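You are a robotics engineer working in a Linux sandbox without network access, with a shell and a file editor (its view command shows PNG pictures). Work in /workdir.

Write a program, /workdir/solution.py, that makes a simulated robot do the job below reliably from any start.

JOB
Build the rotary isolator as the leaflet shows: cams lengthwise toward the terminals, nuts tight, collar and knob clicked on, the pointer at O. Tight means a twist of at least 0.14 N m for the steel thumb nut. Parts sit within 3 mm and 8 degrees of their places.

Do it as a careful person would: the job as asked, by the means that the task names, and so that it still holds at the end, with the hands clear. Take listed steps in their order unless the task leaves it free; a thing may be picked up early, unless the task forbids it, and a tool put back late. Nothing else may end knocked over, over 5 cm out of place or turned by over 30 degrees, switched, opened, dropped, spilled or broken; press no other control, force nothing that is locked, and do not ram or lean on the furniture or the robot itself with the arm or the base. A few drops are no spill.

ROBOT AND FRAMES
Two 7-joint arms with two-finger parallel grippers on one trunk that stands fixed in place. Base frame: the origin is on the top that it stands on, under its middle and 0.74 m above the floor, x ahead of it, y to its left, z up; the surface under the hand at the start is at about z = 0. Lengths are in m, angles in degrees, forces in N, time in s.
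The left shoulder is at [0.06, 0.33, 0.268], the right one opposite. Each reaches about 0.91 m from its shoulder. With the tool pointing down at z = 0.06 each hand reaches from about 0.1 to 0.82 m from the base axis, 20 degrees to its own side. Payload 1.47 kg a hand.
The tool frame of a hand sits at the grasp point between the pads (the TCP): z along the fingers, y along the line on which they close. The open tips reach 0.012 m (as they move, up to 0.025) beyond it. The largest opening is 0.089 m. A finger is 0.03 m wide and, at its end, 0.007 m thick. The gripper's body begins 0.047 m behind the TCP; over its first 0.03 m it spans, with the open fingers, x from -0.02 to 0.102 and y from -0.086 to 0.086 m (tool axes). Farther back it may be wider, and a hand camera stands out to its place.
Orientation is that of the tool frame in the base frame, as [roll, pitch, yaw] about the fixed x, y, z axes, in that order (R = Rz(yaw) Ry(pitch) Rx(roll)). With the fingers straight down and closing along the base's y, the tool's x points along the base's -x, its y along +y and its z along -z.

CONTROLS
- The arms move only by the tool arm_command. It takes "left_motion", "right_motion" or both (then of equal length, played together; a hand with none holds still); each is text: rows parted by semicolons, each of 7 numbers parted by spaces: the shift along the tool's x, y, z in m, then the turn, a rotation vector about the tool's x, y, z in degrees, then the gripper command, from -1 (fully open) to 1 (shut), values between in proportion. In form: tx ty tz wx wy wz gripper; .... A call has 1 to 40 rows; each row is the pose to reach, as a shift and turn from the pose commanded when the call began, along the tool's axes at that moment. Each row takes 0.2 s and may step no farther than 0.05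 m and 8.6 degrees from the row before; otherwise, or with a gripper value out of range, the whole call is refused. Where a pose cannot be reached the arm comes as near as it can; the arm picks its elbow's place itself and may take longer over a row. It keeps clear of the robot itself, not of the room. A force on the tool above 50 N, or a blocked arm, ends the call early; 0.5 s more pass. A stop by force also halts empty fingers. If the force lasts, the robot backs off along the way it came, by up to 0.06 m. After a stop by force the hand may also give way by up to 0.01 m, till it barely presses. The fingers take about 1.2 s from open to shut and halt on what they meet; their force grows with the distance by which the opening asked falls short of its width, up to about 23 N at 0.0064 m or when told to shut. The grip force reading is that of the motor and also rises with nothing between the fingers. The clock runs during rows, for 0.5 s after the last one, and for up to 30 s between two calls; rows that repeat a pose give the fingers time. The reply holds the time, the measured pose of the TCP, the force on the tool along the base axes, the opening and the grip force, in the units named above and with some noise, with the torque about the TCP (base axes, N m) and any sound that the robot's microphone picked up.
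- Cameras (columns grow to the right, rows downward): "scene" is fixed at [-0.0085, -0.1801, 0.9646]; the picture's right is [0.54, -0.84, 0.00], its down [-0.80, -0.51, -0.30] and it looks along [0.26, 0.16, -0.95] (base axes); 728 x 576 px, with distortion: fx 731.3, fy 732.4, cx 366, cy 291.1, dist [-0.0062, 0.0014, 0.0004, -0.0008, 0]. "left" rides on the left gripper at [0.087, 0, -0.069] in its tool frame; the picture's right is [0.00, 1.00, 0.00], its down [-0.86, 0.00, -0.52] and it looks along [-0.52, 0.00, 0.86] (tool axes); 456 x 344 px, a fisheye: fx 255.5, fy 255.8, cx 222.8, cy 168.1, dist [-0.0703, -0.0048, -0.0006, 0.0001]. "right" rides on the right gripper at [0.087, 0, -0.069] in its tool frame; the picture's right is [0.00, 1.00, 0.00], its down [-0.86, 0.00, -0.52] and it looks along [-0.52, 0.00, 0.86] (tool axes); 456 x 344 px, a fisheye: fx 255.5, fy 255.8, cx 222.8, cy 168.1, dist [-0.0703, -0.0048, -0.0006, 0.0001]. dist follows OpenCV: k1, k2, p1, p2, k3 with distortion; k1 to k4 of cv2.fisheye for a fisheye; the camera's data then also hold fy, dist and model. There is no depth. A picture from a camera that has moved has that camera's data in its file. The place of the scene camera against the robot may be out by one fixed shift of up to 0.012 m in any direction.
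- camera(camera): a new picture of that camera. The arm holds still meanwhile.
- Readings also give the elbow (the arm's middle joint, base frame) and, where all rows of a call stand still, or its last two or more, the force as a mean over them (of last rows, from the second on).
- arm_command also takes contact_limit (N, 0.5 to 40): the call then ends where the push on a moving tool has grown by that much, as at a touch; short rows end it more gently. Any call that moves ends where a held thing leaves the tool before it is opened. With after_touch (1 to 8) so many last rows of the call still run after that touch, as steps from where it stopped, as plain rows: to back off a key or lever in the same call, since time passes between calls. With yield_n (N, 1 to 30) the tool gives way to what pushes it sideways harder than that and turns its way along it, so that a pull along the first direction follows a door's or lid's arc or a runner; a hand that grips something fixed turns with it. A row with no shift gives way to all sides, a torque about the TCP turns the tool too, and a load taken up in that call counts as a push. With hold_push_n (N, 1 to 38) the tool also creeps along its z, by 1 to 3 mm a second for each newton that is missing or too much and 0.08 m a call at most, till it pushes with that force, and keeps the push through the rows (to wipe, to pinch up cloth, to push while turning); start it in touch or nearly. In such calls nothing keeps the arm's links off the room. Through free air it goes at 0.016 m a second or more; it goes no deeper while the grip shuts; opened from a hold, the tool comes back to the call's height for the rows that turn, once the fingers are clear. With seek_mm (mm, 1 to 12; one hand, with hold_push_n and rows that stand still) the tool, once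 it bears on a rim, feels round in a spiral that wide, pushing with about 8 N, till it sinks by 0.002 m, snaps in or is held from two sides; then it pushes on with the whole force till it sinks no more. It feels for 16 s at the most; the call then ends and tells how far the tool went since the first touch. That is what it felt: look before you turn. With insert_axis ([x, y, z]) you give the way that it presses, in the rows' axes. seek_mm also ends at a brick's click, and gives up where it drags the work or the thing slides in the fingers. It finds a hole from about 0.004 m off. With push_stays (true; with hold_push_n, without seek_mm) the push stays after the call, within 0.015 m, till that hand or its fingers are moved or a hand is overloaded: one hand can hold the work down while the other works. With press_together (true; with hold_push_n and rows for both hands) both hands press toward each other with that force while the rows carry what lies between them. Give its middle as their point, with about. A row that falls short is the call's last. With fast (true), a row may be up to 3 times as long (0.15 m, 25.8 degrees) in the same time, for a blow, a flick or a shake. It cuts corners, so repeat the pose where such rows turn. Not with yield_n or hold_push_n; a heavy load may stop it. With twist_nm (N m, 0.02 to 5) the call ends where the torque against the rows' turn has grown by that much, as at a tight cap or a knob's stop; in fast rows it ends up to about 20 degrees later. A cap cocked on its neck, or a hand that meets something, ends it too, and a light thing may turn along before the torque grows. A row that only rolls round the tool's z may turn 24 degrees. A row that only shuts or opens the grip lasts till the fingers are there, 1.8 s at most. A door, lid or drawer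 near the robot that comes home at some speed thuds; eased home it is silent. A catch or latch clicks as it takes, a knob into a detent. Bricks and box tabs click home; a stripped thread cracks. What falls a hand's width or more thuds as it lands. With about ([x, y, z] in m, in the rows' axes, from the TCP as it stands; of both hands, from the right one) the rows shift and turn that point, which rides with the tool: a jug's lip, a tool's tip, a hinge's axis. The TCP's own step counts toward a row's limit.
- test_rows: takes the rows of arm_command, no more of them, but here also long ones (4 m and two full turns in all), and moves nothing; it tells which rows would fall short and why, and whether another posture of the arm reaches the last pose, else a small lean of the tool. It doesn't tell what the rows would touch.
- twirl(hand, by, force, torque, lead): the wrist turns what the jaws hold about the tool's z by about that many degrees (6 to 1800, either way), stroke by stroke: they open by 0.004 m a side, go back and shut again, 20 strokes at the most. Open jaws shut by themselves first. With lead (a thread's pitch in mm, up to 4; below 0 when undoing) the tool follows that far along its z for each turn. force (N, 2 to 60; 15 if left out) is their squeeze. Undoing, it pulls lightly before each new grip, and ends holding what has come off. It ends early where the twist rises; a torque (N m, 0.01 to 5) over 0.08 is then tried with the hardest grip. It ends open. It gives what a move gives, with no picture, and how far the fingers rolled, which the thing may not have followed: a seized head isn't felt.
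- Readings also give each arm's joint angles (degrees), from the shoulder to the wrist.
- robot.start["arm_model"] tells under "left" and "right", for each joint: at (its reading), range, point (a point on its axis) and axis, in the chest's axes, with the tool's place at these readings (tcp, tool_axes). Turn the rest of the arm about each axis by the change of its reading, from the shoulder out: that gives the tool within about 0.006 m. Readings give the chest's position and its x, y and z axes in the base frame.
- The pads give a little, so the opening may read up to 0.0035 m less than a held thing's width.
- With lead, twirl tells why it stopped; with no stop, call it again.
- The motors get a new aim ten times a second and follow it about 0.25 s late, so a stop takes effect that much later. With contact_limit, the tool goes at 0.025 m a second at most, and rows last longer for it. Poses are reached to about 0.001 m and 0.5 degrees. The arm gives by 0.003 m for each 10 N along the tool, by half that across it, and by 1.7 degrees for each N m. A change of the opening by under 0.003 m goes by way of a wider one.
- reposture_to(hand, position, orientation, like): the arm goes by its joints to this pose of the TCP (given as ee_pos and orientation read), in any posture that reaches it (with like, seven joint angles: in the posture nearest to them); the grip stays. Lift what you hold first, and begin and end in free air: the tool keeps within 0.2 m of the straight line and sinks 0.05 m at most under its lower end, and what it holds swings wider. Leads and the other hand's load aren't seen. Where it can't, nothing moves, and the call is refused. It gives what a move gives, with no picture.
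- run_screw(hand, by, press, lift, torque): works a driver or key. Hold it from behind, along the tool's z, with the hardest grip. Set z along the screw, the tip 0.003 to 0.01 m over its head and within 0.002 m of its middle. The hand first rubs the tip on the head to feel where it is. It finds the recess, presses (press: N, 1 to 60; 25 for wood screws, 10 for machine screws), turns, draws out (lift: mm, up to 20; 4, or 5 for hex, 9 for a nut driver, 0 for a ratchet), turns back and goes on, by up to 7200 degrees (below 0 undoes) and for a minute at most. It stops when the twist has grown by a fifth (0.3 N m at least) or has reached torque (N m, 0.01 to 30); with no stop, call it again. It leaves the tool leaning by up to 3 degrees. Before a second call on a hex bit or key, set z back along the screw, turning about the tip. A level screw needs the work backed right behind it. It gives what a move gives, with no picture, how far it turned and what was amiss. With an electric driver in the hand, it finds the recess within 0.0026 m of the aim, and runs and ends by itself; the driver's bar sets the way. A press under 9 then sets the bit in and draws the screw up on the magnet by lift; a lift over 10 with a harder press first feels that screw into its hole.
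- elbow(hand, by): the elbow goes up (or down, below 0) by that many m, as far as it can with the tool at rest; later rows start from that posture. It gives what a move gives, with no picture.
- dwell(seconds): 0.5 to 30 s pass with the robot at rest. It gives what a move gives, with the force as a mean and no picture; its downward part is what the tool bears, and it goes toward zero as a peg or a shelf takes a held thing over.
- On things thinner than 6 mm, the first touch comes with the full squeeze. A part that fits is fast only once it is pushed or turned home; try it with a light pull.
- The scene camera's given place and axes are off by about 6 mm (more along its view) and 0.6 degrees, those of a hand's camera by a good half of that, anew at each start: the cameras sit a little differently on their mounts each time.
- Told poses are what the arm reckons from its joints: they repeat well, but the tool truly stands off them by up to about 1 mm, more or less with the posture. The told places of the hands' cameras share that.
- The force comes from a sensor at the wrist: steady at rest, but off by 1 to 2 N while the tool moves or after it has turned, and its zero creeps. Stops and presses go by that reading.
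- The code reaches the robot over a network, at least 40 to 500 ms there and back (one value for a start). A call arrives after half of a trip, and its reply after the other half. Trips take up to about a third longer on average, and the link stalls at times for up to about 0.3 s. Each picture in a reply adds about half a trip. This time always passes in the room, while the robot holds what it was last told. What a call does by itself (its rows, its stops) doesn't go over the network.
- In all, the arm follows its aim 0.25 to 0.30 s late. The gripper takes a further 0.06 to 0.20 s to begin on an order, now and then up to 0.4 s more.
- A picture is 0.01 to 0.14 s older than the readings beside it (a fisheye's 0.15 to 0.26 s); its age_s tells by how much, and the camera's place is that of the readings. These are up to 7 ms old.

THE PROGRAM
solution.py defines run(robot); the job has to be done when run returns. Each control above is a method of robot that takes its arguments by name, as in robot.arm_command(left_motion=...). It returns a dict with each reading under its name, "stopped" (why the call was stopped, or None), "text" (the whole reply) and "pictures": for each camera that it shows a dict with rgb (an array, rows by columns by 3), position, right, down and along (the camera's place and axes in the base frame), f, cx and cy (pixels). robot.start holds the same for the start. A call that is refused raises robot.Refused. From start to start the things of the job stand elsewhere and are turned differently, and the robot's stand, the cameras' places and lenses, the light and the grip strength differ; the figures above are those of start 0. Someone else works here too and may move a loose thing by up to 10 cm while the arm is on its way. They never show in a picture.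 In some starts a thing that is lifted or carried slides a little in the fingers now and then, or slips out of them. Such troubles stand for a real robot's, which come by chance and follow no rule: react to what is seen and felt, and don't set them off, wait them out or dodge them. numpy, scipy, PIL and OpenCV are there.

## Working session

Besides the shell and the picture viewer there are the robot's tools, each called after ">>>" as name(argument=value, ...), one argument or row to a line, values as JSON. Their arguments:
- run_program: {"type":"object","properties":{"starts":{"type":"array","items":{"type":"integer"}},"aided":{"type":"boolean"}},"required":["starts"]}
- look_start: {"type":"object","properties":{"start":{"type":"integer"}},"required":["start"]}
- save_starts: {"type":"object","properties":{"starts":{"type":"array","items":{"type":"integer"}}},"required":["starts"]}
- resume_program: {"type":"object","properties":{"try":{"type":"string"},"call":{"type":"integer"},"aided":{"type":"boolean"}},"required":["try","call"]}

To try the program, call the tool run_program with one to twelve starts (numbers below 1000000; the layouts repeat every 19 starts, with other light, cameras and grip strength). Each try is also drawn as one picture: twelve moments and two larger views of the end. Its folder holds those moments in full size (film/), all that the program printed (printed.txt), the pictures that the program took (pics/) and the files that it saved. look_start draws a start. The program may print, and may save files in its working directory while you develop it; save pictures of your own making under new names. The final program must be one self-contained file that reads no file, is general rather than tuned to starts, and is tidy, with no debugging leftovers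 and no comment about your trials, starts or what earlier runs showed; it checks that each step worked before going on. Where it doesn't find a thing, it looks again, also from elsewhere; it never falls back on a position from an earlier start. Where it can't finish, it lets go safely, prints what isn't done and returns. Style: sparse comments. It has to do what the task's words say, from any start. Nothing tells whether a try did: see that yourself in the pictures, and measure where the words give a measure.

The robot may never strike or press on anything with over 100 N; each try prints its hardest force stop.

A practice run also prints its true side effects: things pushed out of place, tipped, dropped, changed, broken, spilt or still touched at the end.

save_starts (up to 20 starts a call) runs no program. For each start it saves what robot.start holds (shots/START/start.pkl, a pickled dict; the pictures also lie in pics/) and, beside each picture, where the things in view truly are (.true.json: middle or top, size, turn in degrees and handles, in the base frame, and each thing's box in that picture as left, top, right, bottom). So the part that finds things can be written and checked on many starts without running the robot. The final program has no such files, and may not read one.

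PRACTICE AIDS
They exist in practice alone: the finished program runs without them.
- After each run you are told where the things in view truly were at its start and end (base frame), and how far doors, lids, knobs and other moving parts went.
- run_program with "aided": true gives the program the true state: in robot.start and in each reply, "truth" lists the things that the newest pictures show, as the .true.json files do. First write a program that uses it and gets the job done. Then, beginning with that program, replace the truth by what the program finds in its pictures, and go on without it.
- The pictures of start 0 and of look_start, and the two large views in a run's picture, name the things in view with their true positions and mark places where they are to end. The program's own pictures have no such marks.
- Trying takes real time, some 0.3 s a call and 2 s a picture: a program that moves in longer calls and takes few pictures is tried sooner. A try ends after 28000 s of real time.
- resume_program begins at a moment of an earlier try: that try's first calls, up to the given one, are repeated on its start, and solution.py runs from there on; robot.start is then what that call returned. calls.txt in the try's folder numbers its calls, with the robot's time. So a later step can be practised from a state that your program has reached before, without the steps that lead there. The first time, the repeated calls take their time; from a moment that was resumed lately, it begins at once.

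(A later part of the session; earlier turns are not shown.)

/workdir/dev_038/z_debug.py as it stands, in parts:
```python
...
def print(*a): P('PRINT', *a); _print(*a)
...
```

```bash
cd /workdir/dev; cat e_arm.py; cat z_debug.py; cat mkresume.py; cat _resume.py; cat mk.sh
```

```text
# ---------------------------------------------------------------- arms

FULL_GAP = 0.0889
TRAVEL_Z = 0.145
HIGH_Z = 0.23
WRIST_RANGE = 160.0
LEANS = (-65, 25)


class Trouble(Exception):
    """A step did not work."""


class Halted(Trouble):
    """A move through free air did not arrive."""


def tool_axes(heading, lean=0.0):
    """`heading` is the side the hand camera is on; `lean` tips the hand toward it."""
    return turn(heading, 0.0, lean) @ np.diag([1.0, -1.0, -1.0])


def lean_of(axes):
    return np.degrees(np.arctan2(-axes[2, 0], -axes[2, 2]))


def station(point, heading, z=None, lean=0.0):
    return np.array([point[0], point[1], point[2] if z is None else z, heading, lean])


def raised(stop, z):
    return station(stop, stop[3], z, stop[4])


def is_like(stop, other):
    return distance(stop, other) < 0.015 and abs(wrap(stop[3] - other[3])) < 15 and abs(stop[4] - other[4]) < 10


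def overhead(stop, z):
    """The way to a point above a station: the hand only leans back once it is there."""
    return [station(stop, stop[3], z)] * bool(stop[4] < -5) + [raised(stop, z)]


def pad_drop(lean):
    """How far the lower corner of a fingertip hangs below its middle."""
    return 15 * MM * abs(np.sin(np.radians(lean)))


def room(stop, opening, obstacles, closing_to=None):
    """How near the hand comes to any obstacle on its way down to a station."""
    p = (obstacles - stop[:3]) @ tool_axes(*stop[3:])
    tip, pad = finger_reach(closing_to or opening), opening / 2
    blocks = ((-0.016, 0.016, pad + 0.008, tip), (-0.016, 0.016, pad + 0.015, tip - 0.008),
              (-0.018, 0.018, pad + 0.022, tip - 0.035), (-0.022, 0.022, max(pad + 0.045, 0.062), tip - 0.046),
              (-0.04, 0.108, 0.045, -0.046))
    gaps = [np.linalg.norm(np.maximum(0, [np.maximum(back - p[:, 0], p[:, 0] - front), np.abs(p[:, 1]) - side,
                                          p[:, 2] - end]), axis=0) for back, front, side, end in blocks]
    return float(np.min(gaps, initial=1.0))


class Arm:
    """One arm. Rows count from the commanded pose, so that is kept track of as `aim`."""

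    def __init__(self, robot, name, bench):
        self.robot, self.name, self.bench = robot, name, bench
        self.side = 1 if name == "left" else -1
        self.shoulder = np.add(robot.start["arm_model"][name]["point"][0], robot.start["chest position"])
        self.parked = False
        self.snapped = False
        self.knocks = 0
        self.read(robot.start)
        self.opening = self.gap
        self.mount = camera_on_tool(robot.start["pictures"][name], self.at, self.axes)

    def read(self, reply):
        self.reply = reply
        self.at = np.array(reply[self.name + "_ee_pos"], float)
        self.axes = Rotation.from_euler("xyz", reply[self.name + "_orientation"], degrees=True).as_matrix()
        self.gap = reply[self.name + "_finger_gap"]
        self.joints = np.array(reply[self.name + "_joint angles"], float)
        self.force = np.array(reply[self.name + "_ft_force"], float)
        self.aim, self.aim_axes = self.at, self.axes
        for sound in re.findall("snap|click|pop", " ".join(re.findall("heard.*", reply["text"]))):
            self.snapped = sound != "pop"
        return reply

    @property
    def heading(self):
        return bearing(self.axes[:, 1]) + 90

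    @property
    def here(self):
        return station(self.aim, bearing(self.aim_axes[:, 1]) + 90, lean=lean_of(self.aim_axes))

    def outward(self, point):
        return bearing(np.subtract(point[:2], self.shoulder[:2]))

    def wrist(self, stop):
        return wrap(stop[3] - self.outward(stop))

    def strain(self, stop):
        """How awkward a station is for this arm; infinite where it is not worth a try."""
        stretch = distance(stop[:3] + 0.3 * np.sin(np.radians(stop[4])) * unit(stop[3]), self.shoulder)
        across, wrist = -self.side * stop[1], abs(self.wrist(stop))
        if not 0.17 < stretch < 0.72 or across > 0.15 or wrist > WRIST_RANGE:
            return np.inf
        return 10 * max(0, across + 0.03) + wrist / 200 + 60 * max(0, 0.21 - stretch) + 0.3 * self.parked

    def trace(self, path, stride, swing):
        """Stations along a path; it curves round the shoulder and keeps the wrist off its stop."""
        stops = [np.array([distance(s, self.shoulder), self.outward(s), s[2], self.wrist(s), s[4]])
                 for s in (self.here, *path)]
        steps = []
        for a, b in zip(stops, stops[1:]):
            radial, around, rise, twist, tip = b - a
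            length = np.linalg.norm([radial, np.radians(around) * max(a[0], b[0]), rise])
            count = int(max(length / stride, np.hypot(around + twist, tip) / swing)) + 1
            steps += [station(self.shoulder + r * unit(angle), angle + wrist, z, lean)
                      for r, angle, z, wrist, lean in np.linspace(a, b, count + 1)[1:]]
        return steps

    def motion(self, steps, opening):
        grip = np.clip(1 - 2 * opening / FULL_GAP, -1, 1)
        rows = [(*((stop[:3] - self.aim) @ self.aim_axes),
                 *Rotation.from_matrix(self.aim_axes.T @ tool_axes(*stop[3:])).as_rotvec(degrees=True), grip)
                for stop in steps]
        return {self.name + "_motion": ";".join(" ".join("%.5f" % v for v in row) for row in rows)}

    def call(self, control, **arguments):
        self.parked = False
        return self.read(getattr(self.robot, control)(**arguments))

    def play(self, steps, correct=0.0, **options):
        """Runs rows and tells why they stopped. The next rows make up for `correct` of a small miss."""
        stopped = self.call("arm_command", **self.motion(steps, self.opening), **options)["stopped"]
        self.knocks += "passed its limit" in (stopped or "")
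        if not stopped or "row's line" in stopped:
            miss = self.at - steps[-1][:3]
            kept = (np.abs(miss) < 1.5 * MM) | (np.abs(self.force) > 4)
            kept[2] &= not stopped
            self.aim = self.at - (1 - correct) * miss * kept
            askew = Rotation.from_matrix(self.axes.T @ tool_axes(*steps[-1][3:])).as_rotvec()
            askew *= (1 - correct) * (np.abs(askew) < 0.015)
            self.aim_axes = self.axes @ Rotation.from_rotvec(askew).as_matrix()
        return stopped

    def reaches(self, path, opening):
        if any(abs(self.wrist(stop)) > WRIST_RANGE for stop in path):
            return False
        try:
            return "short" not in self.robot.test_rows(**self.motion(self.trace(path, 0.15, 45.0), opening))["text"]
        except self.robot.Refused:
            return False

    def detour(self, goal):
        """Stations nearer the shoulder to go by, if the direct way passes close to what stands at the back."""
        tall = self.bench.obstacles()
        tall = tall[(tall[:, 0] > 0.38) & (tall[:, 2] > 0.1)]
        spare = [room(stop, FULL_GAP, tall) for stop in [self.here] + self.trace([goal], 0.03, 12.0)]
        if min(spare) >= min(0.03, spare[0] - 3 * MM, spare[-1] - 3 * MM):
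            return ()
        return tuple(stop - [*(np.clip(distance(stop, self.shoulder) - 0.3, 0, 0.16) * unit(self.outward(stop))), 0, 0]
                     for stop in (self.here, goal))

    def go(self, *path, opening=None, within=3 * MM, **options):
        """Moves through free air and comes to rest."""
        self.opening = self.opening if opening is None else opening
        path = self.detour(path[0]) + path
        for _ in range(3):
            steps = self.trace(path, 0.045, 8.0)
            steps += steps[-1:] * 2
            for first in range(0, len(steps), 40):
                if self.play(steps[first:first + 40], correct=0.5, **options):
                    raise (Halted if self.knocks < 3 else Trouble)("the %s hand was stopped on its way" % self.name)
            path = path[-1:]
            if np.linalg.norm(self.at - path[0][:3]) < within:
                return
        if np.linalg.norm(self.at - path[0][:3]) > max(within, 3 * MM):
            raise Halted("the %s hand fell short" % self.name)

    def feel(self, stop, limit, stride=3 * MM):
        """Moves straight to a station, unless the push grows by `limit`; tells whether it did."""
        count = min(40, int(np.linalg.norm(stop[:3] - self.aim) / stride) + 1)
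        steps = [station(point, stop[3], lean=stop[4]) for point in np.linspace(self.aim, stop[:3], count + 1)[1:]]
        return bool(self.play(steps, contact_limit=limit))

    def rise(self, z=TRAVEL_Z):
        if self.at[2] < z - 3 * MM:
            self.go(raised(self.here, z), within=10 * MM)
        if self.here[4] < -5:
            self.go(station(self.aim, self.here[3]), within=10 * MM)

    def grip(self, opening):
        self.opening = opening
        self.play([self.here])

    def roll(self, wind, point, step=22.0, **options):
        """Turns the hand till the wrist joint stands at `wind`; tells how far clockwise, and whether it was stopped."""
        start, before = self.here, self.side * self.joints[6]
        stops = np.linspace(start, station(point, start[3] + wind - before), int(abs(wind - before) / step) + 2)
        stopped = self.play(stops[1:], **options)
        return before - self.side * self.joints[6], bool(stopped)

    def meets_twist(self, torque):
        reply = self.call("twirl", hand=self.name, by=70.0, torque=torque)
        self.opening = self.gap
        return "rose to the torque" in (reply["stopped"] or "")

    def look(self):
        picture = self.robot.camera(camera=self.name)["pictures"][self.name]
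        return View(picture, self.at, self.axes, self.gap, self.mount)

    def park(self):
        """Goes out of the other arm's way and takes up the plain, elbow-up posture."""
        if self.parked:
            return
        home = station((self.shoulder[0] + 0.22, self.shoulder[1] + self.side * 0.09, 0.28), -self.side * 70)
        try:
            self.rise()
            if self.at[2] < 0.25:
                self.go(home, within=10 * MM)
        except Halted:
            if self.at[2] < HIGH_Z - 0.02:
                raise
        plain = [-22, -50, 0, 148, 0, 82, -92]
        if np.abs(self.joints - plain).max() > 6:
            angles = Rotation.from_matrix(tool_axes(home[3])).as_euler("xyz", degrees=True)
            self.call("reposture_to", hand=self.name, position=home[:3].tolist(), orientation=angles.tolist(), like=plain)
        self.parked = True




# ======== development instrumentation
import pickle as _pk, traceback as _tb, sys as _sys, time as _time
np.set_printoptions(suppress=True, precision=1, linewidth=200)
LOG, SNAPS, OUT = [], [], []
ST = dict(n=0, t=0.0, truth=None, job=None, tag='', n0=0)
_print = print
def P(*a): OUT.append(' '.join(map(str, ('[%d %.0f]' % (ST['n'] + ST['n0'], ST['t']), *a))))
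def print(*a): P('PRINT', *a); _print(*a)
class Spy:
    def __init__(self, robot): self._r = robot; self.start = robot.start; self.Refused = robot.Refused
    def __getattr__(self, name):
        def f(**k):
            try: r = getattr(self._r, name)(**k)
            except self._r.Refused as e:
                P('REFUSED', name, str(e)[:200]); raise
            finally: ST['n'] += 1
            ST['t'] = r.get('time_s', ST['t'])
            if r.get('truth'): ST['truth'] = r['truth']
            if name != 'test_rows':
                extra = [l for l in r['text'].split('\n') if l.strip() and not any(l.startswith(p) for p in ('time_s', 'left_', 'right_', 'chest', 'stopped')) and 'joints allow' not in l]
                opts = {a: round(float(b), 3) for a, b in k.items() if a in ('contact_limit', 'by', 'torque', 'twist_nm')}
                if name != 'camera' and (extra or r.get('stopped') or name == 'twirl' or 'twist_nm' in k):
                    h = k.get('hand') or ('left' if 'left_motion' in k else 'right')
                    hold = ST['job'].hold if ST['job'] else None
                    if 'left the tool' in (r.get('stopped') or ''): ST['drop'] = ST['n']
                    P(name[:5], opts, 'at', np.array(r[h + '_ee_pos']) * 1000, ('part z %.1f' % (1000 * (r[h + '_ee_pos'][2] - hold.offset[2] - hold.slide)) if hold else ''), 'F', r[h + '_ft_force'], 'gap', r[h + '_finger_gap'], 'J7', r[h + '_joint angles'][6], 'Tz', r[h + '_torque'][2], '|', (r.get('stopped') or '-').replace('the force on the tool changed by as much as was asked', 'TOUCH').replace('the commanded pose now lies on the row\'s line, as far along as the tool got', 'line').replace('the twist at the wrist rose to the torque asked for', 'TORQUE'), '|', ' / '.join(extra)[:300])
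            return r
        return f
_look0 = Arm.look
def _look(self):
    v = _look0(self)
    j = ST['job']; h = j.hold
    LOG.append(dict(tag=_sys._getframe(1).f_code.co_name, step=len(STEPS) - len(j.wanted), arm=self.name, pic=v.lens, at=self.at, axes=self.axes, gap=self.gap, mount=self.mount.copy(), truth=ST['truth'], t=ST['t'], n=ST['n'] + ST['n0'],
                    hold=h.pose() if h else None, v=2, base=j.base.get(self)))
    if ST['n'] - ST.get('drop', -99) < 8: P('AFTER DROP', _true(j.wanted[0], np.r_[self.at[:2], 0]))
    return v
Arm.look = _look
def _true(name, pose):
    T = [t for t in ST['truth'] or [] if name.split()[0] in t['name'] and name.split()[-1] in t['name']]
    if not T: return ''
    t = min(T, key=lambda t: np.linalg.norm(np.subtract(t['centre'], pose[:3])))
    return 'truth %s z%s yaw %s tilt %s' % (np.array(t['centre'][:2]) * 1000, t.get('foot_top_z'), t.get('yaw'), t.get('tilt'))
def _wrap(cls, name, after=None, before=None):
    f = getattr(cls, name)
    def g(self, *a, **k):
        if before: before(self, *a, **k)
        r = f(self, *a, **k)
        if after: after(self, r, *a, **k)
        return r
    setattr(cls, name, g)
def _pp(p): return '%s %s' % (np.array(p[:3]) * 1000, np.array(p[3:]).round(1))
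def _shape_name(shape): return next(n for n, v in globals().items() if v is shape)
def _snap(s, *a):
    b = s.bench
    SNAPS.append(_pk.dumps(dict(n=ST['n'] + ST['n0'], wanted=list(s.wanted), base={a.name: p for a, p in s.base.items()},
        arms={a.name: {k: v for k, v in vars(a).items() if k not in ('robot', 'reply', 'bench')} for a in s.arms}, replies={a.name: {k: v for k, v in a.reply.items() if k not in ('pictures', 'truth')} for a in s.arms},
        loose=[(t.kind.name, t.pose, t.quality) for t in b.loose], fixed=[(_shape_name(sh), p) for sh, p in b.fixed],
        last={k.name: p for k, p in b.last_place.items()}, bare=np.packbits(b.bare))))
    P('======== step', len(STEPS) - len(s.wanted), a[0])
_wrap(Job, 'fit_part', None, _snap)
_wrap(Job, 'calibrate', lambda s, r, arm, rough: P('base', arm.name, _pp(r), 'mount', arm.mount * 1000))
_wrap(Job, 'survey', lambda s, r: P('loose', '; '.join('%s %.0f,%.0f,%.0f q%.2f' % (t.kind.name, *(t.pose[:2] * 1000), t.pose[3], t.quality) for t in s.bench.loose)))
_wrap(Job, 'plan', lambda s, g, t, ref: P('plan', t.kind.name, g.arm.name, g.grip, 'lean', g.lean, _pp(g.station(t.pose)), 'room %.0f' % (1000 * room(g.station(t.pose), g.opening, s.bench.obstacles(but=t))), 'FETCH' * g.fetch))
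_wrap(Job, 'grab', lambda s, g, t, gr: g or P('GRAB FAILED', t.kind.name, 'z %.0f' % (1000 * gr.arm.at[2]), _pp(t.pose), _true(t.kind.name, t.pose)))
_wrap(Job, 'take', lambda s, r, g, t, p: P('take', t.kind.name, _pp(p), 'gap', g.arm.gap, 'offset', s.hold.offset * 1000, _true(t.kind.name, p)))
_wrap(Job, 'view_from', None, lambda s, arm, l: len(s.base) > 1 and P('SEARCH', arm.name, l))
_wrap(Job, 'release', None, lambda s, arm, *a: s.hold and P('release', s.hold.kind.name, _pp(s.hold.pose()), 'F', arm.force))
_wrap(Hold, 'watch', lambda s, r, *a: P('watch', r, 'slide %.1f' % (1000 * s.slide), 'z %.1f' % (1000 * s.pose()[2]), _true(s.kind.name, s.pose())))
_wrap(Halted, '__init__', None, lambda s, *a: P('HALTED', a))
_fit = fit
def fit(shape, views, pose, *a, **k):
    r = _fit(shape, views, pose, *a, **k)
    who = _sys._getframe(1).f_code.co_name
    if who in ('is_seated', 'fit_with_mount', 'confirm', 'memorise') or who == 'watch' and a[0][0]:
        j = ST['job']
        P('fit', who, 'd', _pp(r[0] - pose), 'score %.2f' % r[1], ('expected ' + _pp(pose) + _true(j.wanted[0], pose)) if who != 'fit_with_mount' else '')
    return r
_init = Job.__init__
def _job_init(self, robot): ST['job'] = self; self.hold = None; _init(self, robot)
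Job.__init__ = _job_init
_run = run
def run(robot):
    t0 = _time.time()
    try: _run(Spy(robot))
    except Exception: print(_tb.format_exc())
    finally:
        P('end; real %.0f s, %d pictures' % (_time.time() - t0, len(LOG)))
        _pk.dump(LOG, open('log.pkl', 'wb')); _pk.dump(SNAPS, open('snaps.pkl', 'wb')); open('out.txt', 'w').write('\n'.join(OUT) + '\n')
def _tt(name, p):
    T = [t for t in ST['truth'] or [] if name.split()[0] in t['name'] and name.split()[-1] in t['name']]
    t = min(T, key=lambda t: np.linalg.norm(np.subtract(t['centre'], p[:3])), default=None)
    return 'truth none' if not t else 'truth d %s tilt %s' % ((np.array(t['centre']) - p[:3]) * 1000, t.get('tilt'))
def _insp(s, r, kind, spot, spread, misses):
    P('INSPECT', kind.name, spot * 1000, 'spread %.0f' % (1000 * spread), '->', r and '%s tilt %.0f match %.2f score %.2f mat %d views %d z %s' % (r.middle * 1000, tilt_of(r.spins[0]), r.match, r.score, r.on_mat, len(r.views), [int(1000 * v.tool_at[2]) for v in r.views]), _tt(kind.name, r.middle if r else spot))
    if r:
        for l in LOG[-len(r.views):]: l.update(tag='inspect', name=kind.name, spot=spot, spread=spread, found=(r.middle.copy(), r.spins[0], r.score), known=[(_shape_name(sh), p) for sh, p in s.bench.known()], bare=np.packbits(s.bench.bare))
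_wrap(Job, 'inspect', _insp)
_wrap(Stray, 'at_rest', lambda s, r: r and P('AT REST', _pp(r.pose)))
_wrap(Job, 'plan_for_stray', lambda s, r, *a: P('STRAY PLAN none') if not r[0] else P('STRAY PLAN', r[0].name, 'cost %.1f' % r[1].cost, _pp(r[1].stop), 'wrist %.0f' % r[0].wrist(r[1].stop), 'w %.0f o %.0f' % (1000 * r[1].width, 1000 * r[1].opening), _shape_name(r[1].shape)))
_wrap(Job, 'seize', lambda s, r, st, arm, g: P('SEIZE', r, 'gap', arm.gap, s.hold and 'upright lean %.0f' % s.hold.lean, 'J', arm.joints))
_wrap(Job, 'set_on_mat', None, lambda s, path, stop, spot: P('SET ON MAT', _pp(stop), 'wrist %.0f' % s.hold.arm.wrist(stop)))
_wrap(Arm, 'detour', lambda s, r, g: r and P('DETOUR', s.name, _pp(s.here), '->', _pp(g)))
_wrap(Job, 'doubt', None, lambda s, t: P('DOUBT', t.kind.name))
"""usage: mkresume.py RUN STEP [extra.py] -> solution.py that resumes RUN at STEP; prints the call number"""
import sys, pickle, base64, zlib, subprocess
run, step = sys.argv[1], int(sys.argv[2])
raw = [s for s in pickle.load(open(f'/workdir/runs/{run}/snaps.pkl', 'rb')) if 13 - len(pickle.loads(s)['wanted']) == step][0]
open('/workdir/dev/_resume.py', 'w').write('''
import base64 as _b, zlib as _z
_S = _pk.loads(_z.decompress(_b.b64decode(%r)))
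ST['n0'] = _S['n']
def _ai(self, robot, name, bench): vars(self).update(_S['arms'][name]); self.robot = robot; self.bench = bench; self.reply = _S['replies'][name]
Arm.__init__ = _ai
def _survey(s):
    b = s.bench; s.wanted = _S['wanted']; s.base = {a: _S['base'][a.name] for a in s.arms}
    b.loose = [Thing(KINDS[k], p, q) for k, p, q in _S['loose']]; b.fixed = [(globals()[n], p) for n, p in _S['fixed']]
    b.last_place = {KINDS[k]: p for k, p in _S['last'].items()}; b.bare = np.unpackbits(_S['bare'])[:b.bare.size].reshape(b.bare.shape) > 0
Job.survey = _survey
''' % base64.b64encode(zlib.compress(raw)) + (open(sys.argv[3]).read() if len(sys.argv) > 3 else ''))
subprocess.run(['/workdir/dev/mk.sh', '_resume.py']); print('call', pickle.loads(raw)['n'])

import base64 as _b, zlib as _z
_S = _pk.loads(_z.decompress(_b.b64decode(b'eJztmw94E1W2wCdt2tSCFJTnsoI0yLKwAtkkTfoHgZtSaLq2UFwQlT+2aTtlWtokpAlQ4Nn0sYDVAWQZVkRteT4F9y2wsFVXRXZS/qjsoqVSFi0+m0pBwT8U+NRWQmbv/M0kmSTTpfv5vve9+9Fk5t7fnHPuOefeMzP5cCu33z8NYdq/ExNwhZXI/xhPXGmxOtEyYgnsuc1ps6vtVRYnSuDKElcNRuDxVpeTwBLxxFJbVZXFAfuXWW0lBArHLTUoQctRVqHlTgK/y+qqttdqikptDlRT7apyVlgcDkstgQ8ucqClNmuN0+EqdRLbCDyBIQlcZS1jkW1EPrKeyFGUEBuJXxMT8hX5iesJLAVPKHPW2lH6krjyTKLhCXY0HldMJebMmfMABRvzkY84iZKGHG3u9om6h95tB9/dNj73jQuNJMK17hl/Ttj5kd2EhDQCXoYnOCqWYnCOQ7BhtBXYnWIbRkKpjb4xv/3oZDtYgzqGVp8MSCWfGjPx4/PSUl240uKorqH9g6kZJ1kt1SiBqXFlTUUZSjBm40k1mM1VVYY6JLTHs9pH/O7plNXpf9gP9nyRp6HGnCG1BbuTc8e1Acb2RLvFsQwGrwFX1VgtdjtzmAgjVLqsBvoUj7NITYwX/f5JurUDbOvXa4GxkTw4d9nOlc8fYUUrLavQGqmL8+M3MJfnnZ764l8tO9aSJYXjm09QV8CT574qm7FjMbhjz5nuk/B8csmVK4/tWAvcp4j1mzZdms65Z2rxl+OG2iGHbi74wEddIRl18UstdsIM9vedu/fUhWI8sdJWYXVK6Vexxmem0a3ZaGK+0+7xsOdTTDufhe1RC9c/zFROt4tmEzNZPNfDxrzc5ihFo7iGkfLsCZL9fhPw36ytlorqKNc+/More/b8rR3MX/L+hjXljeSuhgNdl7Zzbk2C1xbFdO3NZZsv3HlhBblm+GH7p9CVP5s7Lb1gRwFY3jxhWic8B/u6NHAcrFnW+dkTirPTVT979K0Hil+anuP/8B075LbevS2N4l2rstlRa4V1Ke3e49WLf9jbgSdU21zWaDk/Y8Ejr/3b1tfBi/hzC/defpj8iz3nmYMNzeS9i5LBd7PPkW3Ni6Y0f9lB+qob7C8s7mXm5sIG0el+HzYIm5ivwCbFzulnxmx2LR95BohzGkt7AjM0YMZ8BEuPLKH0m4Uzpn/RBq5lt5af+bwDnHvyJvp9NydhWjTX3hhnvm2d/wxofzXxPdXt35B/eHtF8Ws9KIms21c6GJ7v60h2lvnPkI9cWzJXkb2UHM1l65MvHV5YuaMK7DvoVvVwrsVmChmLzYqcquw6M3rYJMrjvj9mNxJ7CZeqp9lkq53PpnDfAiZVsYLITihnc5tLzhOAk8M6YR7mwBZiqzCLEHWsJHK8d2f/4vNRLa8DqmLrzq5DM8mmD14vzPAfIBe82Hz/y4nnSP/vGn756upzZOWqkQ1f7eDi7cJVDtReVYGK9jlVDawh9D40B1c60VVO4pHCeARxVlSjRTVT1Gl6nSYjma4XRShaZLfBrkVajT4jK3OSWqsx6L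Vp9Dc8z1rCUjZHBWp1WpwVNitEdRlZmqxJ6slajQ5+psMTDqP/0SuaEZdOy9DRH2nccDVqsaoDgEHPEAbmM4NjnDbHchc7rqUHtKwirZ5XAVcQ6iiC29QUejRdawzq56TDEbab2b/UFuvSKpSe5GQ4cWjXZEOWJo2RC090hgyNkTmBXZk6ZmZZOk0mpxCtKrGtpC+FRuoMWYxj0nXMvAxZmXDmTN0S+zFNb+RszjKyMzQaeEzSkcxUs6A8nhL5EcrRC47U8UCQJ+lpZLLhyGDMyuAxwZm0NTrWKCa0WkGShD+DBgSH6rj+EI/SmQQFZ9DO06fTx7q0TA00x0D3QNfSlhmMAdN5fzLKWJvStKxfjelGjlKzdUdtqaqyrVRb1E6Xw6q2lNhcTrUTQ9VOm61qfI16tdpWTpuQzjhwsi4Nfi9JLsXQGqcaBqOC8zI9ay0/fa1Wz4YwI4tH6TIAsUU6LuOYjyWTuBTUhXbwvUuWEHgiu6IIs8k5kln1+CDRqqJv5syg7YvpMxZ+U2oGHRd1vbue1sCeS10HGnaNR/GhoYuLucJUvpbeqN43k28yO8pOs+fBWuYAxW8PWmesgvPshmMGPA5Osz0onhKy7tgLOrrM+4ev7jKDli/Xj37jwa/M4PiRLYsnfHsU5cxn84aB+bspM/hz8jT7f51NNpPEavr6Nbz0QAaJbhyGhS1KQhDFDYoTiVHlMfLTzdvNbKlmkp+aqcTOWkGe5nvm13LwguvcZEXrlZFHHq68a3ThimIzOPXaJ++A4XeYQefXP+T4F/8WxQeLVy3rlfaTnNcbjWDt11sxMzjy/Mqdy+YeRPFhYYs3OFCCk0wLnuUCNSR4JbMGneAD9GbIAUyF0IXNXnGBDYyZ5CJkBp8OZ9wvTEEUK/I3bGTgFN54kA6tGfyGj9XQ0OUuCtYd4SueEEzjR8PCZTI2s6Hw3MPHZArXY7I8ys7PNIwfMl9kQ+rJxRmfwVQT7QdsBLgCCYO8bs0DY7NazOAzfrK/7Oe2wFrIPRSYPcXsAQxL8O7Auu3u9M++HJUz2Uzexx2AtnG5ybsLtDCnAlsEzTJm9nDBFqLOH6DBCyaUCx4O41CUvXOTqN0n4gK1W2/Ua9Kj1W4DV7vTI9buzJi1m6kjenHtDiolbEXidlRdPyuzLmJlzmQrs56Ra4hYmbMkK7M+pDKnS1Rm6JUMVjh/i5OpTYtamlk/ZTCFRao2pwmO0koWXQPrI2MQEeIpvSEtQs3VStdc2lcG1lfpjPxM1lfsiTHkLia47DLOSmdDp0/Xc876saqmbVvsqvn5mfLW7Guwp/t79OaT5yJXTa4gyKya7H5UbgbCpixUzbAiyJc8M3h7wrdwI/6FsNX2uwgK22rEIsiVIU8eZxf5MXcQtQj2cVMNL4JT04cZlJfFRfBSSp/DPEuyCLZd3Nk+aWqTmQzcrPTYKmYuzYxdBAW/mx5087utVBHkjRccL+yPUiXtJb6k/T6MlippOz77KTrx9FHpkibcgEQqaR4jlxSePP5m4JLg/BrWbNLL1/rwO5CwkkYefuOtd4f+DebLqWPPvXx+Xi/0fuf9ZQtH7f3fXopceEKVzVbDRAFLivzEeuNPn47eMuosuKyOe2LImLPCWznN8sd8lR2PmZCQxjwUD8YTa0ot9HvMbQQ2Ao8rNwTeKmKjwt8p5ig9TUcAsQESGwlMGdma2vktB427zoHtb/n/qG98TrBm5q86i/BZD0lbcwW7lqO879J7ggJVZAVPud5NKhx9Fjw0ZNa31dkfCgrsVs3ulinlURTgQ7oEBYmRFaQ+/j/OUS94wEr/ze424gMyVGBkBURajxwF7itIz7CpbWDL7Q3zsyYc74eCjkmnBAUJkRVkNBY+dumOY6B9/6B79z29vx8Kfm65zCtA8YTyilXc+3DljOx5swhs7AYCT5g3P3vOzChvzF4u+OvE7Q0d4Cr29/U/4EcE7ate+Gh53eBuIKUdylXNm/urOTMLZvXj/fON31/9cHaJGzDvn9etkAw9lByfkz27H1JXD99v7lpNsFLHro0kNeHh7NxZv44iN/Qd/BpOLvMOfkQkuZXTFQgi39jnjqkPOLD/jGFsZW5UoaGWPs8JHVBL+x6vfNu57ZVbszSq0Ai/QGygf6OpstQ4mXdzt0UWvuhQ6biJl9rBB7vfufu84QU+cd2uZ8rHev9jgaRw+Khgr7CWVUm9QuflfvffY98bvqkDPLD4xc3LGwMLYn9P2YlZ47+RXBB4fKlF6tU6L3N2wqHup147AVYVnNnYvPCwIHPKIZD3aeaj0rYOKnHYVlrVKy3lkj+08LL/1DhTnfb3M+CutmOzZ9iPC/a1an9S/OqbcyPJrrKULospO77wk8Ltjx8D246XGva2HxVkVy4yj9z0c5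O07OSlDrQ2puhNf9z7apnnKNgy8lq+5qduQfShT7Y+cq0ElRQNK9kPWELlvXTSJVaOoL9UlUr6Kwm77KJ/2nNIRHb2KfV6pmq6dOLf4tZK/RY345Q6VHFIGxpjvL8copSJKeVJVMZpZXHPxztlcUmKMlmcqb5YHrfOg8jxTk79MXlc9mBZevNmy3P0zNmbZXG5SX+Bn57gTpU7jFuh3g8/vfypoov+TKEzrle4qr53L5IXfxEerqbP6cGN8K+H4psfQeqEk8/pjpFuluuKztHNR3/01LF/4dzNPXwnY1SqmKMQBAhcKyVqvnjKVxyQlxjg/E1izo9QvoAuX72JFEY2BnPAF5DhU6iLhKF1Yo5CVCKuN0kd0BvMeRAfkipwiClg61NBnBeZyoaD4eJEslVBXA8fNu4kwAXNg4mqSpJLi8YpBVu9dwZxfjoj6gQuTuDcS4M4iub4wevxSt5W/y5VOMd3XUfc/CU+JD6Yo1OZ7+rzeHiuSxEXzNGpreAn1SPEraV+Ql0wSHGpTSurzeMH692hnD8wYd+ILn4Q7pMgnOO6/N1eodMdyvlEjhl2k+9MQpLrInP1gU5lUmo4x3u3m++E4Xyaisz5BS6h/oCE3hQqpPUMdR+NIi/AIbsQeRwymDchBtfAHXpjcHxyuKNz2SmdzJEficb1IgqkiRsWcanhnEkBOMlcl1+aQ7itwSvmQCjnEzrdMbm6YI5CxLut6GJ+lO9zy+YUoRg9rAjlPIgqnHMjPwnlvKFLmr04JZTrleK8vE8DnF9Kby8/twBHeUA45+e3DSQ0XyM0uZz7/zCXKo/zS3ES/vN3ytQr1cL21YiclDXhTWITiMBJZJ0kJ5HFEk1ylUnKk+cYqdUdgQMyuVSZXMoNmdz3FFRNxgAXISnn/eB6TI5CUrr8qT3Ultic15/y43Ex04vmUuVzcvRS8rguKrVXDneVAn1UkxyO7KM6ZXE3ZHLUQHIwqW7K4W78q7nvInFNYs6NSG6K4ZxCco8I5+IicH2hegecc8vjUqLIaxVx0fTK4/rkcDBJgziFV5q7HsJJ3ZGJOY9CDtcHb5Ki2we5G1Srt07ERZHnBgLnjsqlejwx9UIOSWnxxtLbynLsq4FdiOj5V5Jj5XUNRUwR9LbC+LpTWjwSw0KLpzgu1RO1dPKcRybnBbG4GwwnxC1CU0Gu00ddgYfno3FUgIvR+vrDtcrhmvxyOB9F+us6Y3N+APx1TaLzSCBMo+kgcNrTEoGDz8XuusBpV30EjmLfTPGtxR7FyEDzZ9fK4xS9dTEhuil6gSyuxVsoi7vqlXfPelXspCitR96tqGzu1prUc/QtcSnCW6OBkac2yeNGy3u0kHoPEYHj9fqi3cSL5PmYF7v3yJHHNQmxkhwS/jwUppd/1yxT3i1wcvX+v30/4jxCn4tvlfvX6r0uk6uXx/mQOllcLwJkciky9apEXG8UTiGLY34HGECOGmjOPcCcZ4A574/E9fSHS43N0UN11MBxdApTkpzqn+L84g3in+JC9g0xF60Oii+MxrmlufikME4lyVEhzSPNhb219IjuNqJxXmku7FbFK7prisb1MP/pTfMPBiRK2Q==')))
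ST['n0'] = _S['n']
def _ai(self, robot, name, bench): vars(self).update(_S['arms'][name]); self.robot = robot; self.bench = bench; self.reply = _S['replies'][name]
Arm.__init__ = _ai
def _survey(s):
    b = s.bench; s.wanted = _S['wanted']; s.base = {a: _S['base'][a.name] for a in s.arms}
    b.loose = [Thing(KINDS[k], p, q) for k, p, q in _S['loose']]; b.fixed = [(globals()[n], p) for n, p in _S['fixed']]
    b.last_place = {KINDS[k]: p for k, p in _S['last'].items()}; b.bare = np.unpackbits(_S['bare'])[:b.bare.size].reshape(b.bare.shape) > 0
Job.survey = _survey

def _build(job):
    job.survey()
    for a in job.arms: a.read(job.robot.start); a.opening = a.gap
    job.arms[0].parked = False
    job.bench.vacate(PLATE, job.bench.best(KINDS['top plate']).pose)
    job.bench.loose = [t for t in job.bench.loose if t.kind.name != 'top plate']
    job.astray = np.array([0.27, 0.02, 0.12])
    job.fit_part(*STEPS[7]); job.wanted.pop(0)
    job.fit_part(*STEPS[8])
Job.build = _build
#!/bin/bash
cd /workdir/dev
cat a_head.py b_shapes.py c_view.py d_parts.py d_find.py d_tumble.py e_arm.py e_stray.py f_job.py > ../solution.py
[ "$1" = final ] || cat z_debug.py $1 >> ../solution.py
python3 -c "exec(open('../solution.py').read())" && wc -l ../solution.py
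```

```bash
cd /workdir/dev; sed -n 268,362p f_job.py; awk 'NR>1{printf "%s %.1f %s\n",$1,$2-p,$4} {p=$2}' ../runs/038_start75/calls.txt | sed -n 255,330p | tr '\n' ';'
```

```text
        if arm.gap < hold.gap - 4 * MM:
            arm.grip(0)
            if arm.gap < 10 * MM:
                self.lose(hold)
            hold.gap, hold.first_sight = arm.gap, None
            raise Again("the %s shifted in the fingers" % hold.kind.name)

    def lose(self, hold):
        self.hold, self.astray = None, hold.pose()[:3]
        if hold.shape is SPINDLE and distance(self.astray, self.stand()) < 6 * MM:
            self.astray = None
            self.refill_stand()
        hold.arm.grip(hold.gap + 7 * MM)
        hold.arm.rise(HIGH_Z)
        raise Slipped("the %s slipped out of the fingers" % hold.kind.name)

    def carry(self, *path, within=3 * MM):
        try:
            self.hold.arm.go(*path, within=within)
        except Halted:
            self.hold.arm.grip(0)
            self.check_grip()
            raise
        self.check_grip()

    def lift(self):
        """Raises the part to where it passes over everything, with the hand not leaning back."""
        arm, z = self.hold.arm, self.hold.travel_z()
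        self.carry(*overhead(arm.here, max(z, arm.at[2]))[::-1])

    def release(self, arm, slack):
        arm.grip(arm.gap + slack)
        self.hold = None
        arm.rise(max(TRAVEL_Z, arm.at[2] + 0.03))

    def put_down(self):
        """Sets the part in the hand on bare mat where it is easy to take again, as upright as there is room for."""
        hold, arm = self.hold, self.hold.arm
        obstacles = self.bench.obstacles()
        spots = np.array([(x, arm.side * y, 0) for x in np.arange(0.14, 0.45, 0.015) for y in np.arange(-0.05, 0.45, 0.015)])
        spots = spots[[distance(s, arm.shoulder) > 0.245 and np.hypot(*s[:2]) > 0.17 for s in spots]]
        free = cKDTree(obstacles[:, :2]).query(spots[:, :2])[0] - hold.shape.radius
        merit = np.minimum(free, 0.045) - 0.03 * np.linalg.norm(spots[:, :2] - arm.at[:2], axis=1)
        leans = dict.fromkeys(np.clip(hold.lean, least, LEANS[1]) for least in (LEANS[0], -45, -20, 0))
        for lean, spot in product(leans, spots[np.argsort(-merit)[:40]]):
            around = columns(obstacles, spot)
            for twist in (0, 45, -45, 90, -90) if lean > -25 else (75, -75, 50, -50, 100, -100):
                stop = hold.resting(spot, arm.outward(spot) + twist, lean)
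                path = overhead(stop, hold.travel_z()) + [raised(stop, stop[2] + 0.025)]
                if room(stop, hold.gap + 14 * MM, around) > 6 * MM and arm.reaches(path + [stop], hold.gap):
                    return self.set_on_mat(path, stop, spot)
        raise Trouble("there is no room to put the %s down" % hold.kind.name)

    def set_on_mat(self, path, stop, spot):
        hold, arm = self.hold, self.hold.arm
        self.carry(*path, within=8 * MM)
        arm.feel(raised(stop, stop[2] - 1.5 * MM), 3, 2 * MM)
        self.check_grip()
        pose = self.bench.last_place[hold.kind] = hold.pose() * [1, 1, 0, 1, 0, 0]
        if hold.first_sight:
            self.bench.loose.append(Thing(hold.kind, pose, 2.5))
        else:
            self.astray = spot
        self.release(arm, 14 * MM)

    def stand(self):
        return next((pose for shape, pose in self.bench.fixed if shape is STAND), np.zeros(6))

    def refill_stand(self):
        self.bench.loose.append(Thing(KINDS["spindle"], self.stand(), 2.5))
        self.bench.fixed = [entry for entry in self.bench.fixed if entry[0] is not STAND]

    def put_back_spindle(self):
        hold, stand = self.hold, self.stand()
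        seat = stand + [0, 0, SPINDLE_FOOT, 90 * round(wrap(hold.pose()[3] - stand[3]) / 90), 0, 0]
        stop = hold.station(seat)
        self.carry(raised(stop, hold.travel_z()), raised(stop, stop[2] + STAND.height), within=0.7 * MM)
        self.work_down(seat)
        self.refill_stand()
        self.release(hold.arm, 8 * MM)

    def let_go(self):
        """Puts away whatever is in the hand."""
        if self.hold:
            self.lift()
            self.put_back_spindle() if self.hold.shape is SPINDLE and abs(self.hold.lean) < 5 else self.put_down()

    def doubt(self, thing):
        """Takes a thing that cannot be gripped to be not what it seemed."""
        self.bench.loose = [other for other in self.bench.loose if other.kind is not thing.kind or not thing.overlaps(other)]
        self.bench.vacate(thing.shape, thing.pose)
        self.bench.fixed += [(STAND, thing.pose)] * (thing.shape is SPINDLE_IN_STAND)
        self.astray = thing.pose[:3]

    def pick(self, kind):
256 1.6 arm_command;257 1.4 arm_command;258 1.5 arm_command;259 4.4 arm_command;260 1.4 arm_command;261 1.7 arm_command;262 0.3 camera;263 3.2 arm_command;264 1.6 reposture_to;265 0.3 test_rows;266 3.2 arm_command;267 0.3 camera;268 0.9 test_rows;269 5.2 arm_command;270 0.3 camera;271 1.6 arm_command;272 1.6 arm_command;273 1.6 arm_command;274 0.3 camera;275 2.0 arm_command;276 2.5 arm_command;277 0.3 camera;278 1.6 arm_command;279 1.9 arm_command;280 2.7 arm_command;281 1.2 arm_command;282 3.0 arm_command;283 1.4 arm_command;284 3.3 arm_command;285 1.4 arm_command;286 2.8 arm_command;287 1.4 arm_command;288 4.1 arm_command;289 1.4 arm_command;290 2.8 arm_command;291 1.8 arm_command;292 4.4 arm_command;293 1.5 arm_command;294 2.8 arm_command;295 1.4 arm_command;296 4.0 arm_command;297 1.3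 arm_command;298 2.8 arm_command;299 1.4 arm_command;300 4.0 arm_command;301 1.2 arm_command;302 2.9 arm_command;303 1.4 arm_command;304 3.3 arm_command;305 1.8 arm_command;306 2.8 arm_command;307 1.4 arm_command;308 3.6 arm_command;309 1.3 arm_command;310 2.8 arm_command;311 1.6 arm_command;312 3.6 arm_command;313 1.5 arm_command;314 2.8 arm_command;315 1.4 arm_command;316 4.0 arm_command;317 1.3 arm_command;318 2.8 arm_command;319 1.4 arm_command;320 1.7 arm_command;321 1.5 arm_command;322 1.1 arm_command;323 1.6 arm_command;324 7.2 arm_command;325 1.2 arm_command;326 1.5 arm_command;327 1.4 arm_command;328 6.0 arm_command;329 1.2 arm_command;330 1.5 arm_command;331 1.6 arm_command;
```

```bash
cd /workdir; python3 -c "
from PIL import Image
import glob
fs=['runs/038_start76/pics/%s_right.png'%n for n in (295,298,303,306)]
W=Image.new('RGB',(456*2*2,344*2*2))
for i,f in enumerate(fs): W.paste(Image.open(f).resize((912,688),Image.LANCZOS),((i%2)*912,(i//2)*688))
W=W.resize((1400,1056),Image.LANCZOS)
W.save('/tmp/a.png')
"; cat runs/038_start76/pics/306_right.json; ls runs/038_start76/film; sed -n 240,272p runs/038_start76/calls.txt | tr '\n' ';'
```

```text
{"position": [0.3246, 0.0695, 0.2146], "right": [1.0, 0.0079, -0.0007], "down": [0.0071, -0.8565, 0.5162], "along": [0.0034, -0.5162, -0.8565], "f": 255.5, "cx": 222.8, "cy": 168.1, "fy": 255.8, "dist": [-0.0703, -0.0048, -0.0006, 0.0001], "model": "fisheye", "age_s": 0.22}00_0s.png
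01_24s.png
02_60s.png
03_81s.png
04_121s.png
05_155s.png
06_200s.png
07_261s.png
08_329s.png
09_393s.png
10_489s.png
11_602s.png
240 451.7 s arm_command;241 452.0 s camera;242 453.7 s arm_command;243 455.1 s arm_command;244 456.8 s arm_command;245 457.1 s camera;246 459.2 s arm_command;247 461.3 s arm_command;248 461.6 s camera;249 463.2 s arm_command;250 467.7 s arm_command;251 469.6 s arm_command;252 471.3 s arm_command;253 471.7 s camera;254 475.8 s arm_command;255 477.4 s reposture_to;256 477.9 s test_rows;257 481.2 s arm_command;258 481.5 s camera;259 482.1 s test_rows;260 487.3 s arm_command;261 487.6 s camera;262 489.3 s arm_command;263 490.9 s arm_command;264 492.8 s arm_command;265 493.0 s camera;266 495.1 s arm_command;267 497.0 s arm_command;268 497.3 s camera;269 499.0 s arm_command;270 500.4 s arm_command;271 502.4 s arm_command;272 504.6 s arm_command;
```

View /tmp/a.png

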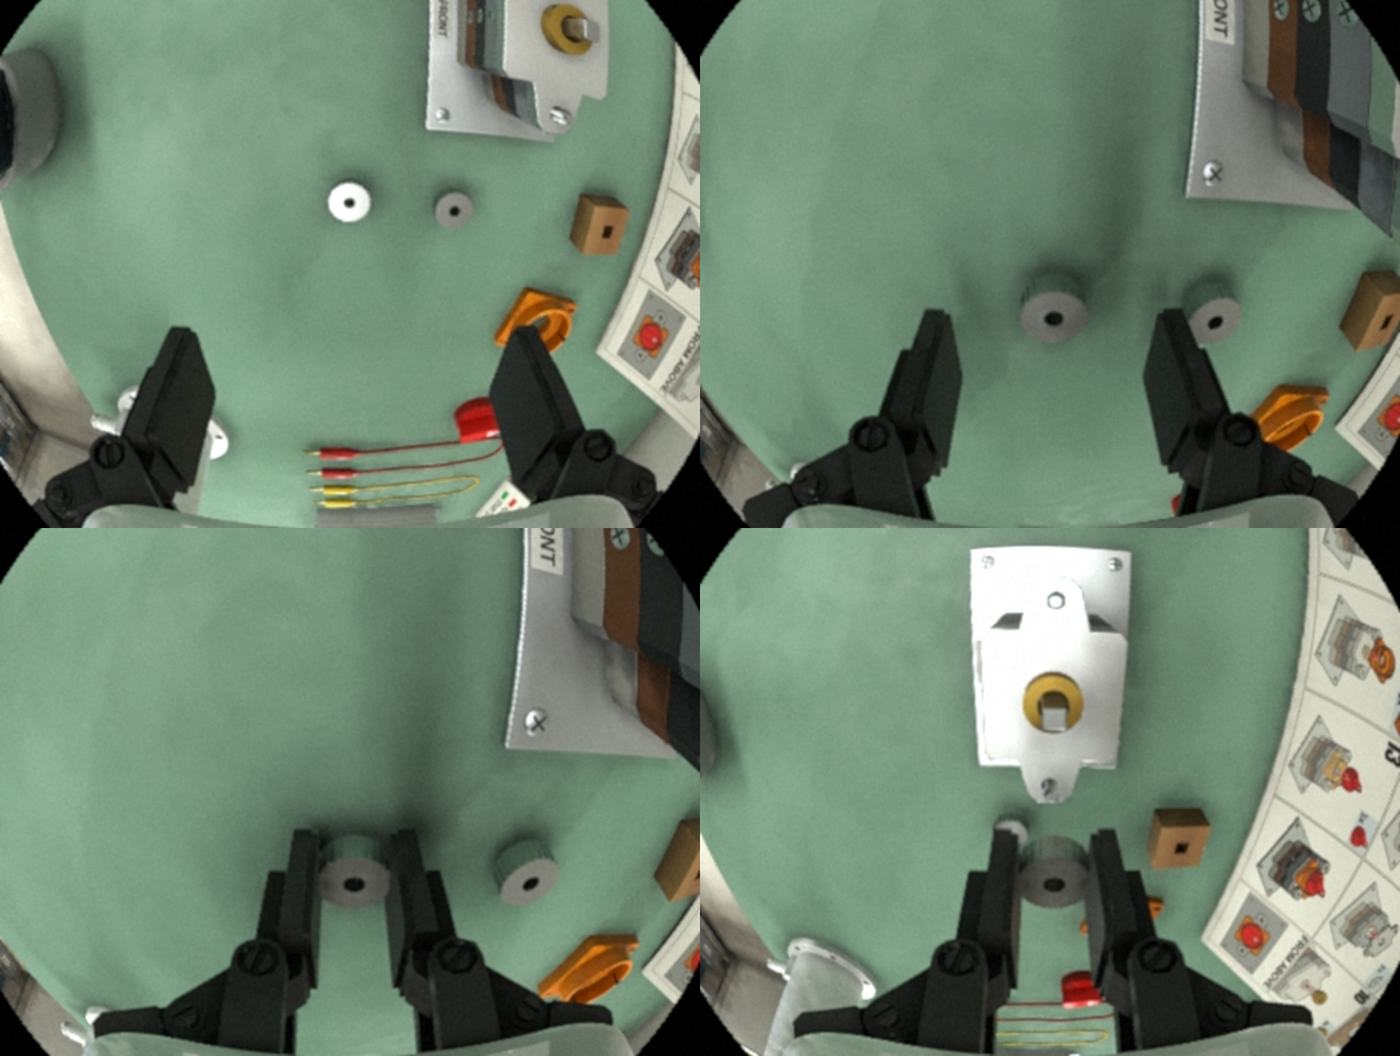

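```bash
cd /workdir; python3 -c "
from PIL import Image
import glob
W=Image.new('RGB',(456*3,344*4))
i=0
for s in range(71,83):
    fs=sorted(glob.glob('runs/038_start%d/pics/*.png'%s))
    im=Image.open(fs[-1]); print(s,fs[-1])
    W.paste(im,((i%3)*456,(i//3)*344)); i+=1
W.save('/tmp/a.png')
"
```

```text
71 runs/038_start71/pics/515_right.png
72 runs/038_start72/pics/555_right.png
73 runs/038_start73/pics/655_left.png
74 runs/038_start74/pics/492_right.png
75 runs/038_start75/pics/502_right.png
76 runs/038_start76/pics/306_right.png
77 runs/038_start77/pics/576_right.png
78 runs/038_start78/pics/614_right.png
79 runs/038_start79/pics/592_right.png
80 runs/038_start80/pics/542_right.png
81 runs/038_start81/pics/539_right.png
82 runs/038_start82/pics/554_right.png
```

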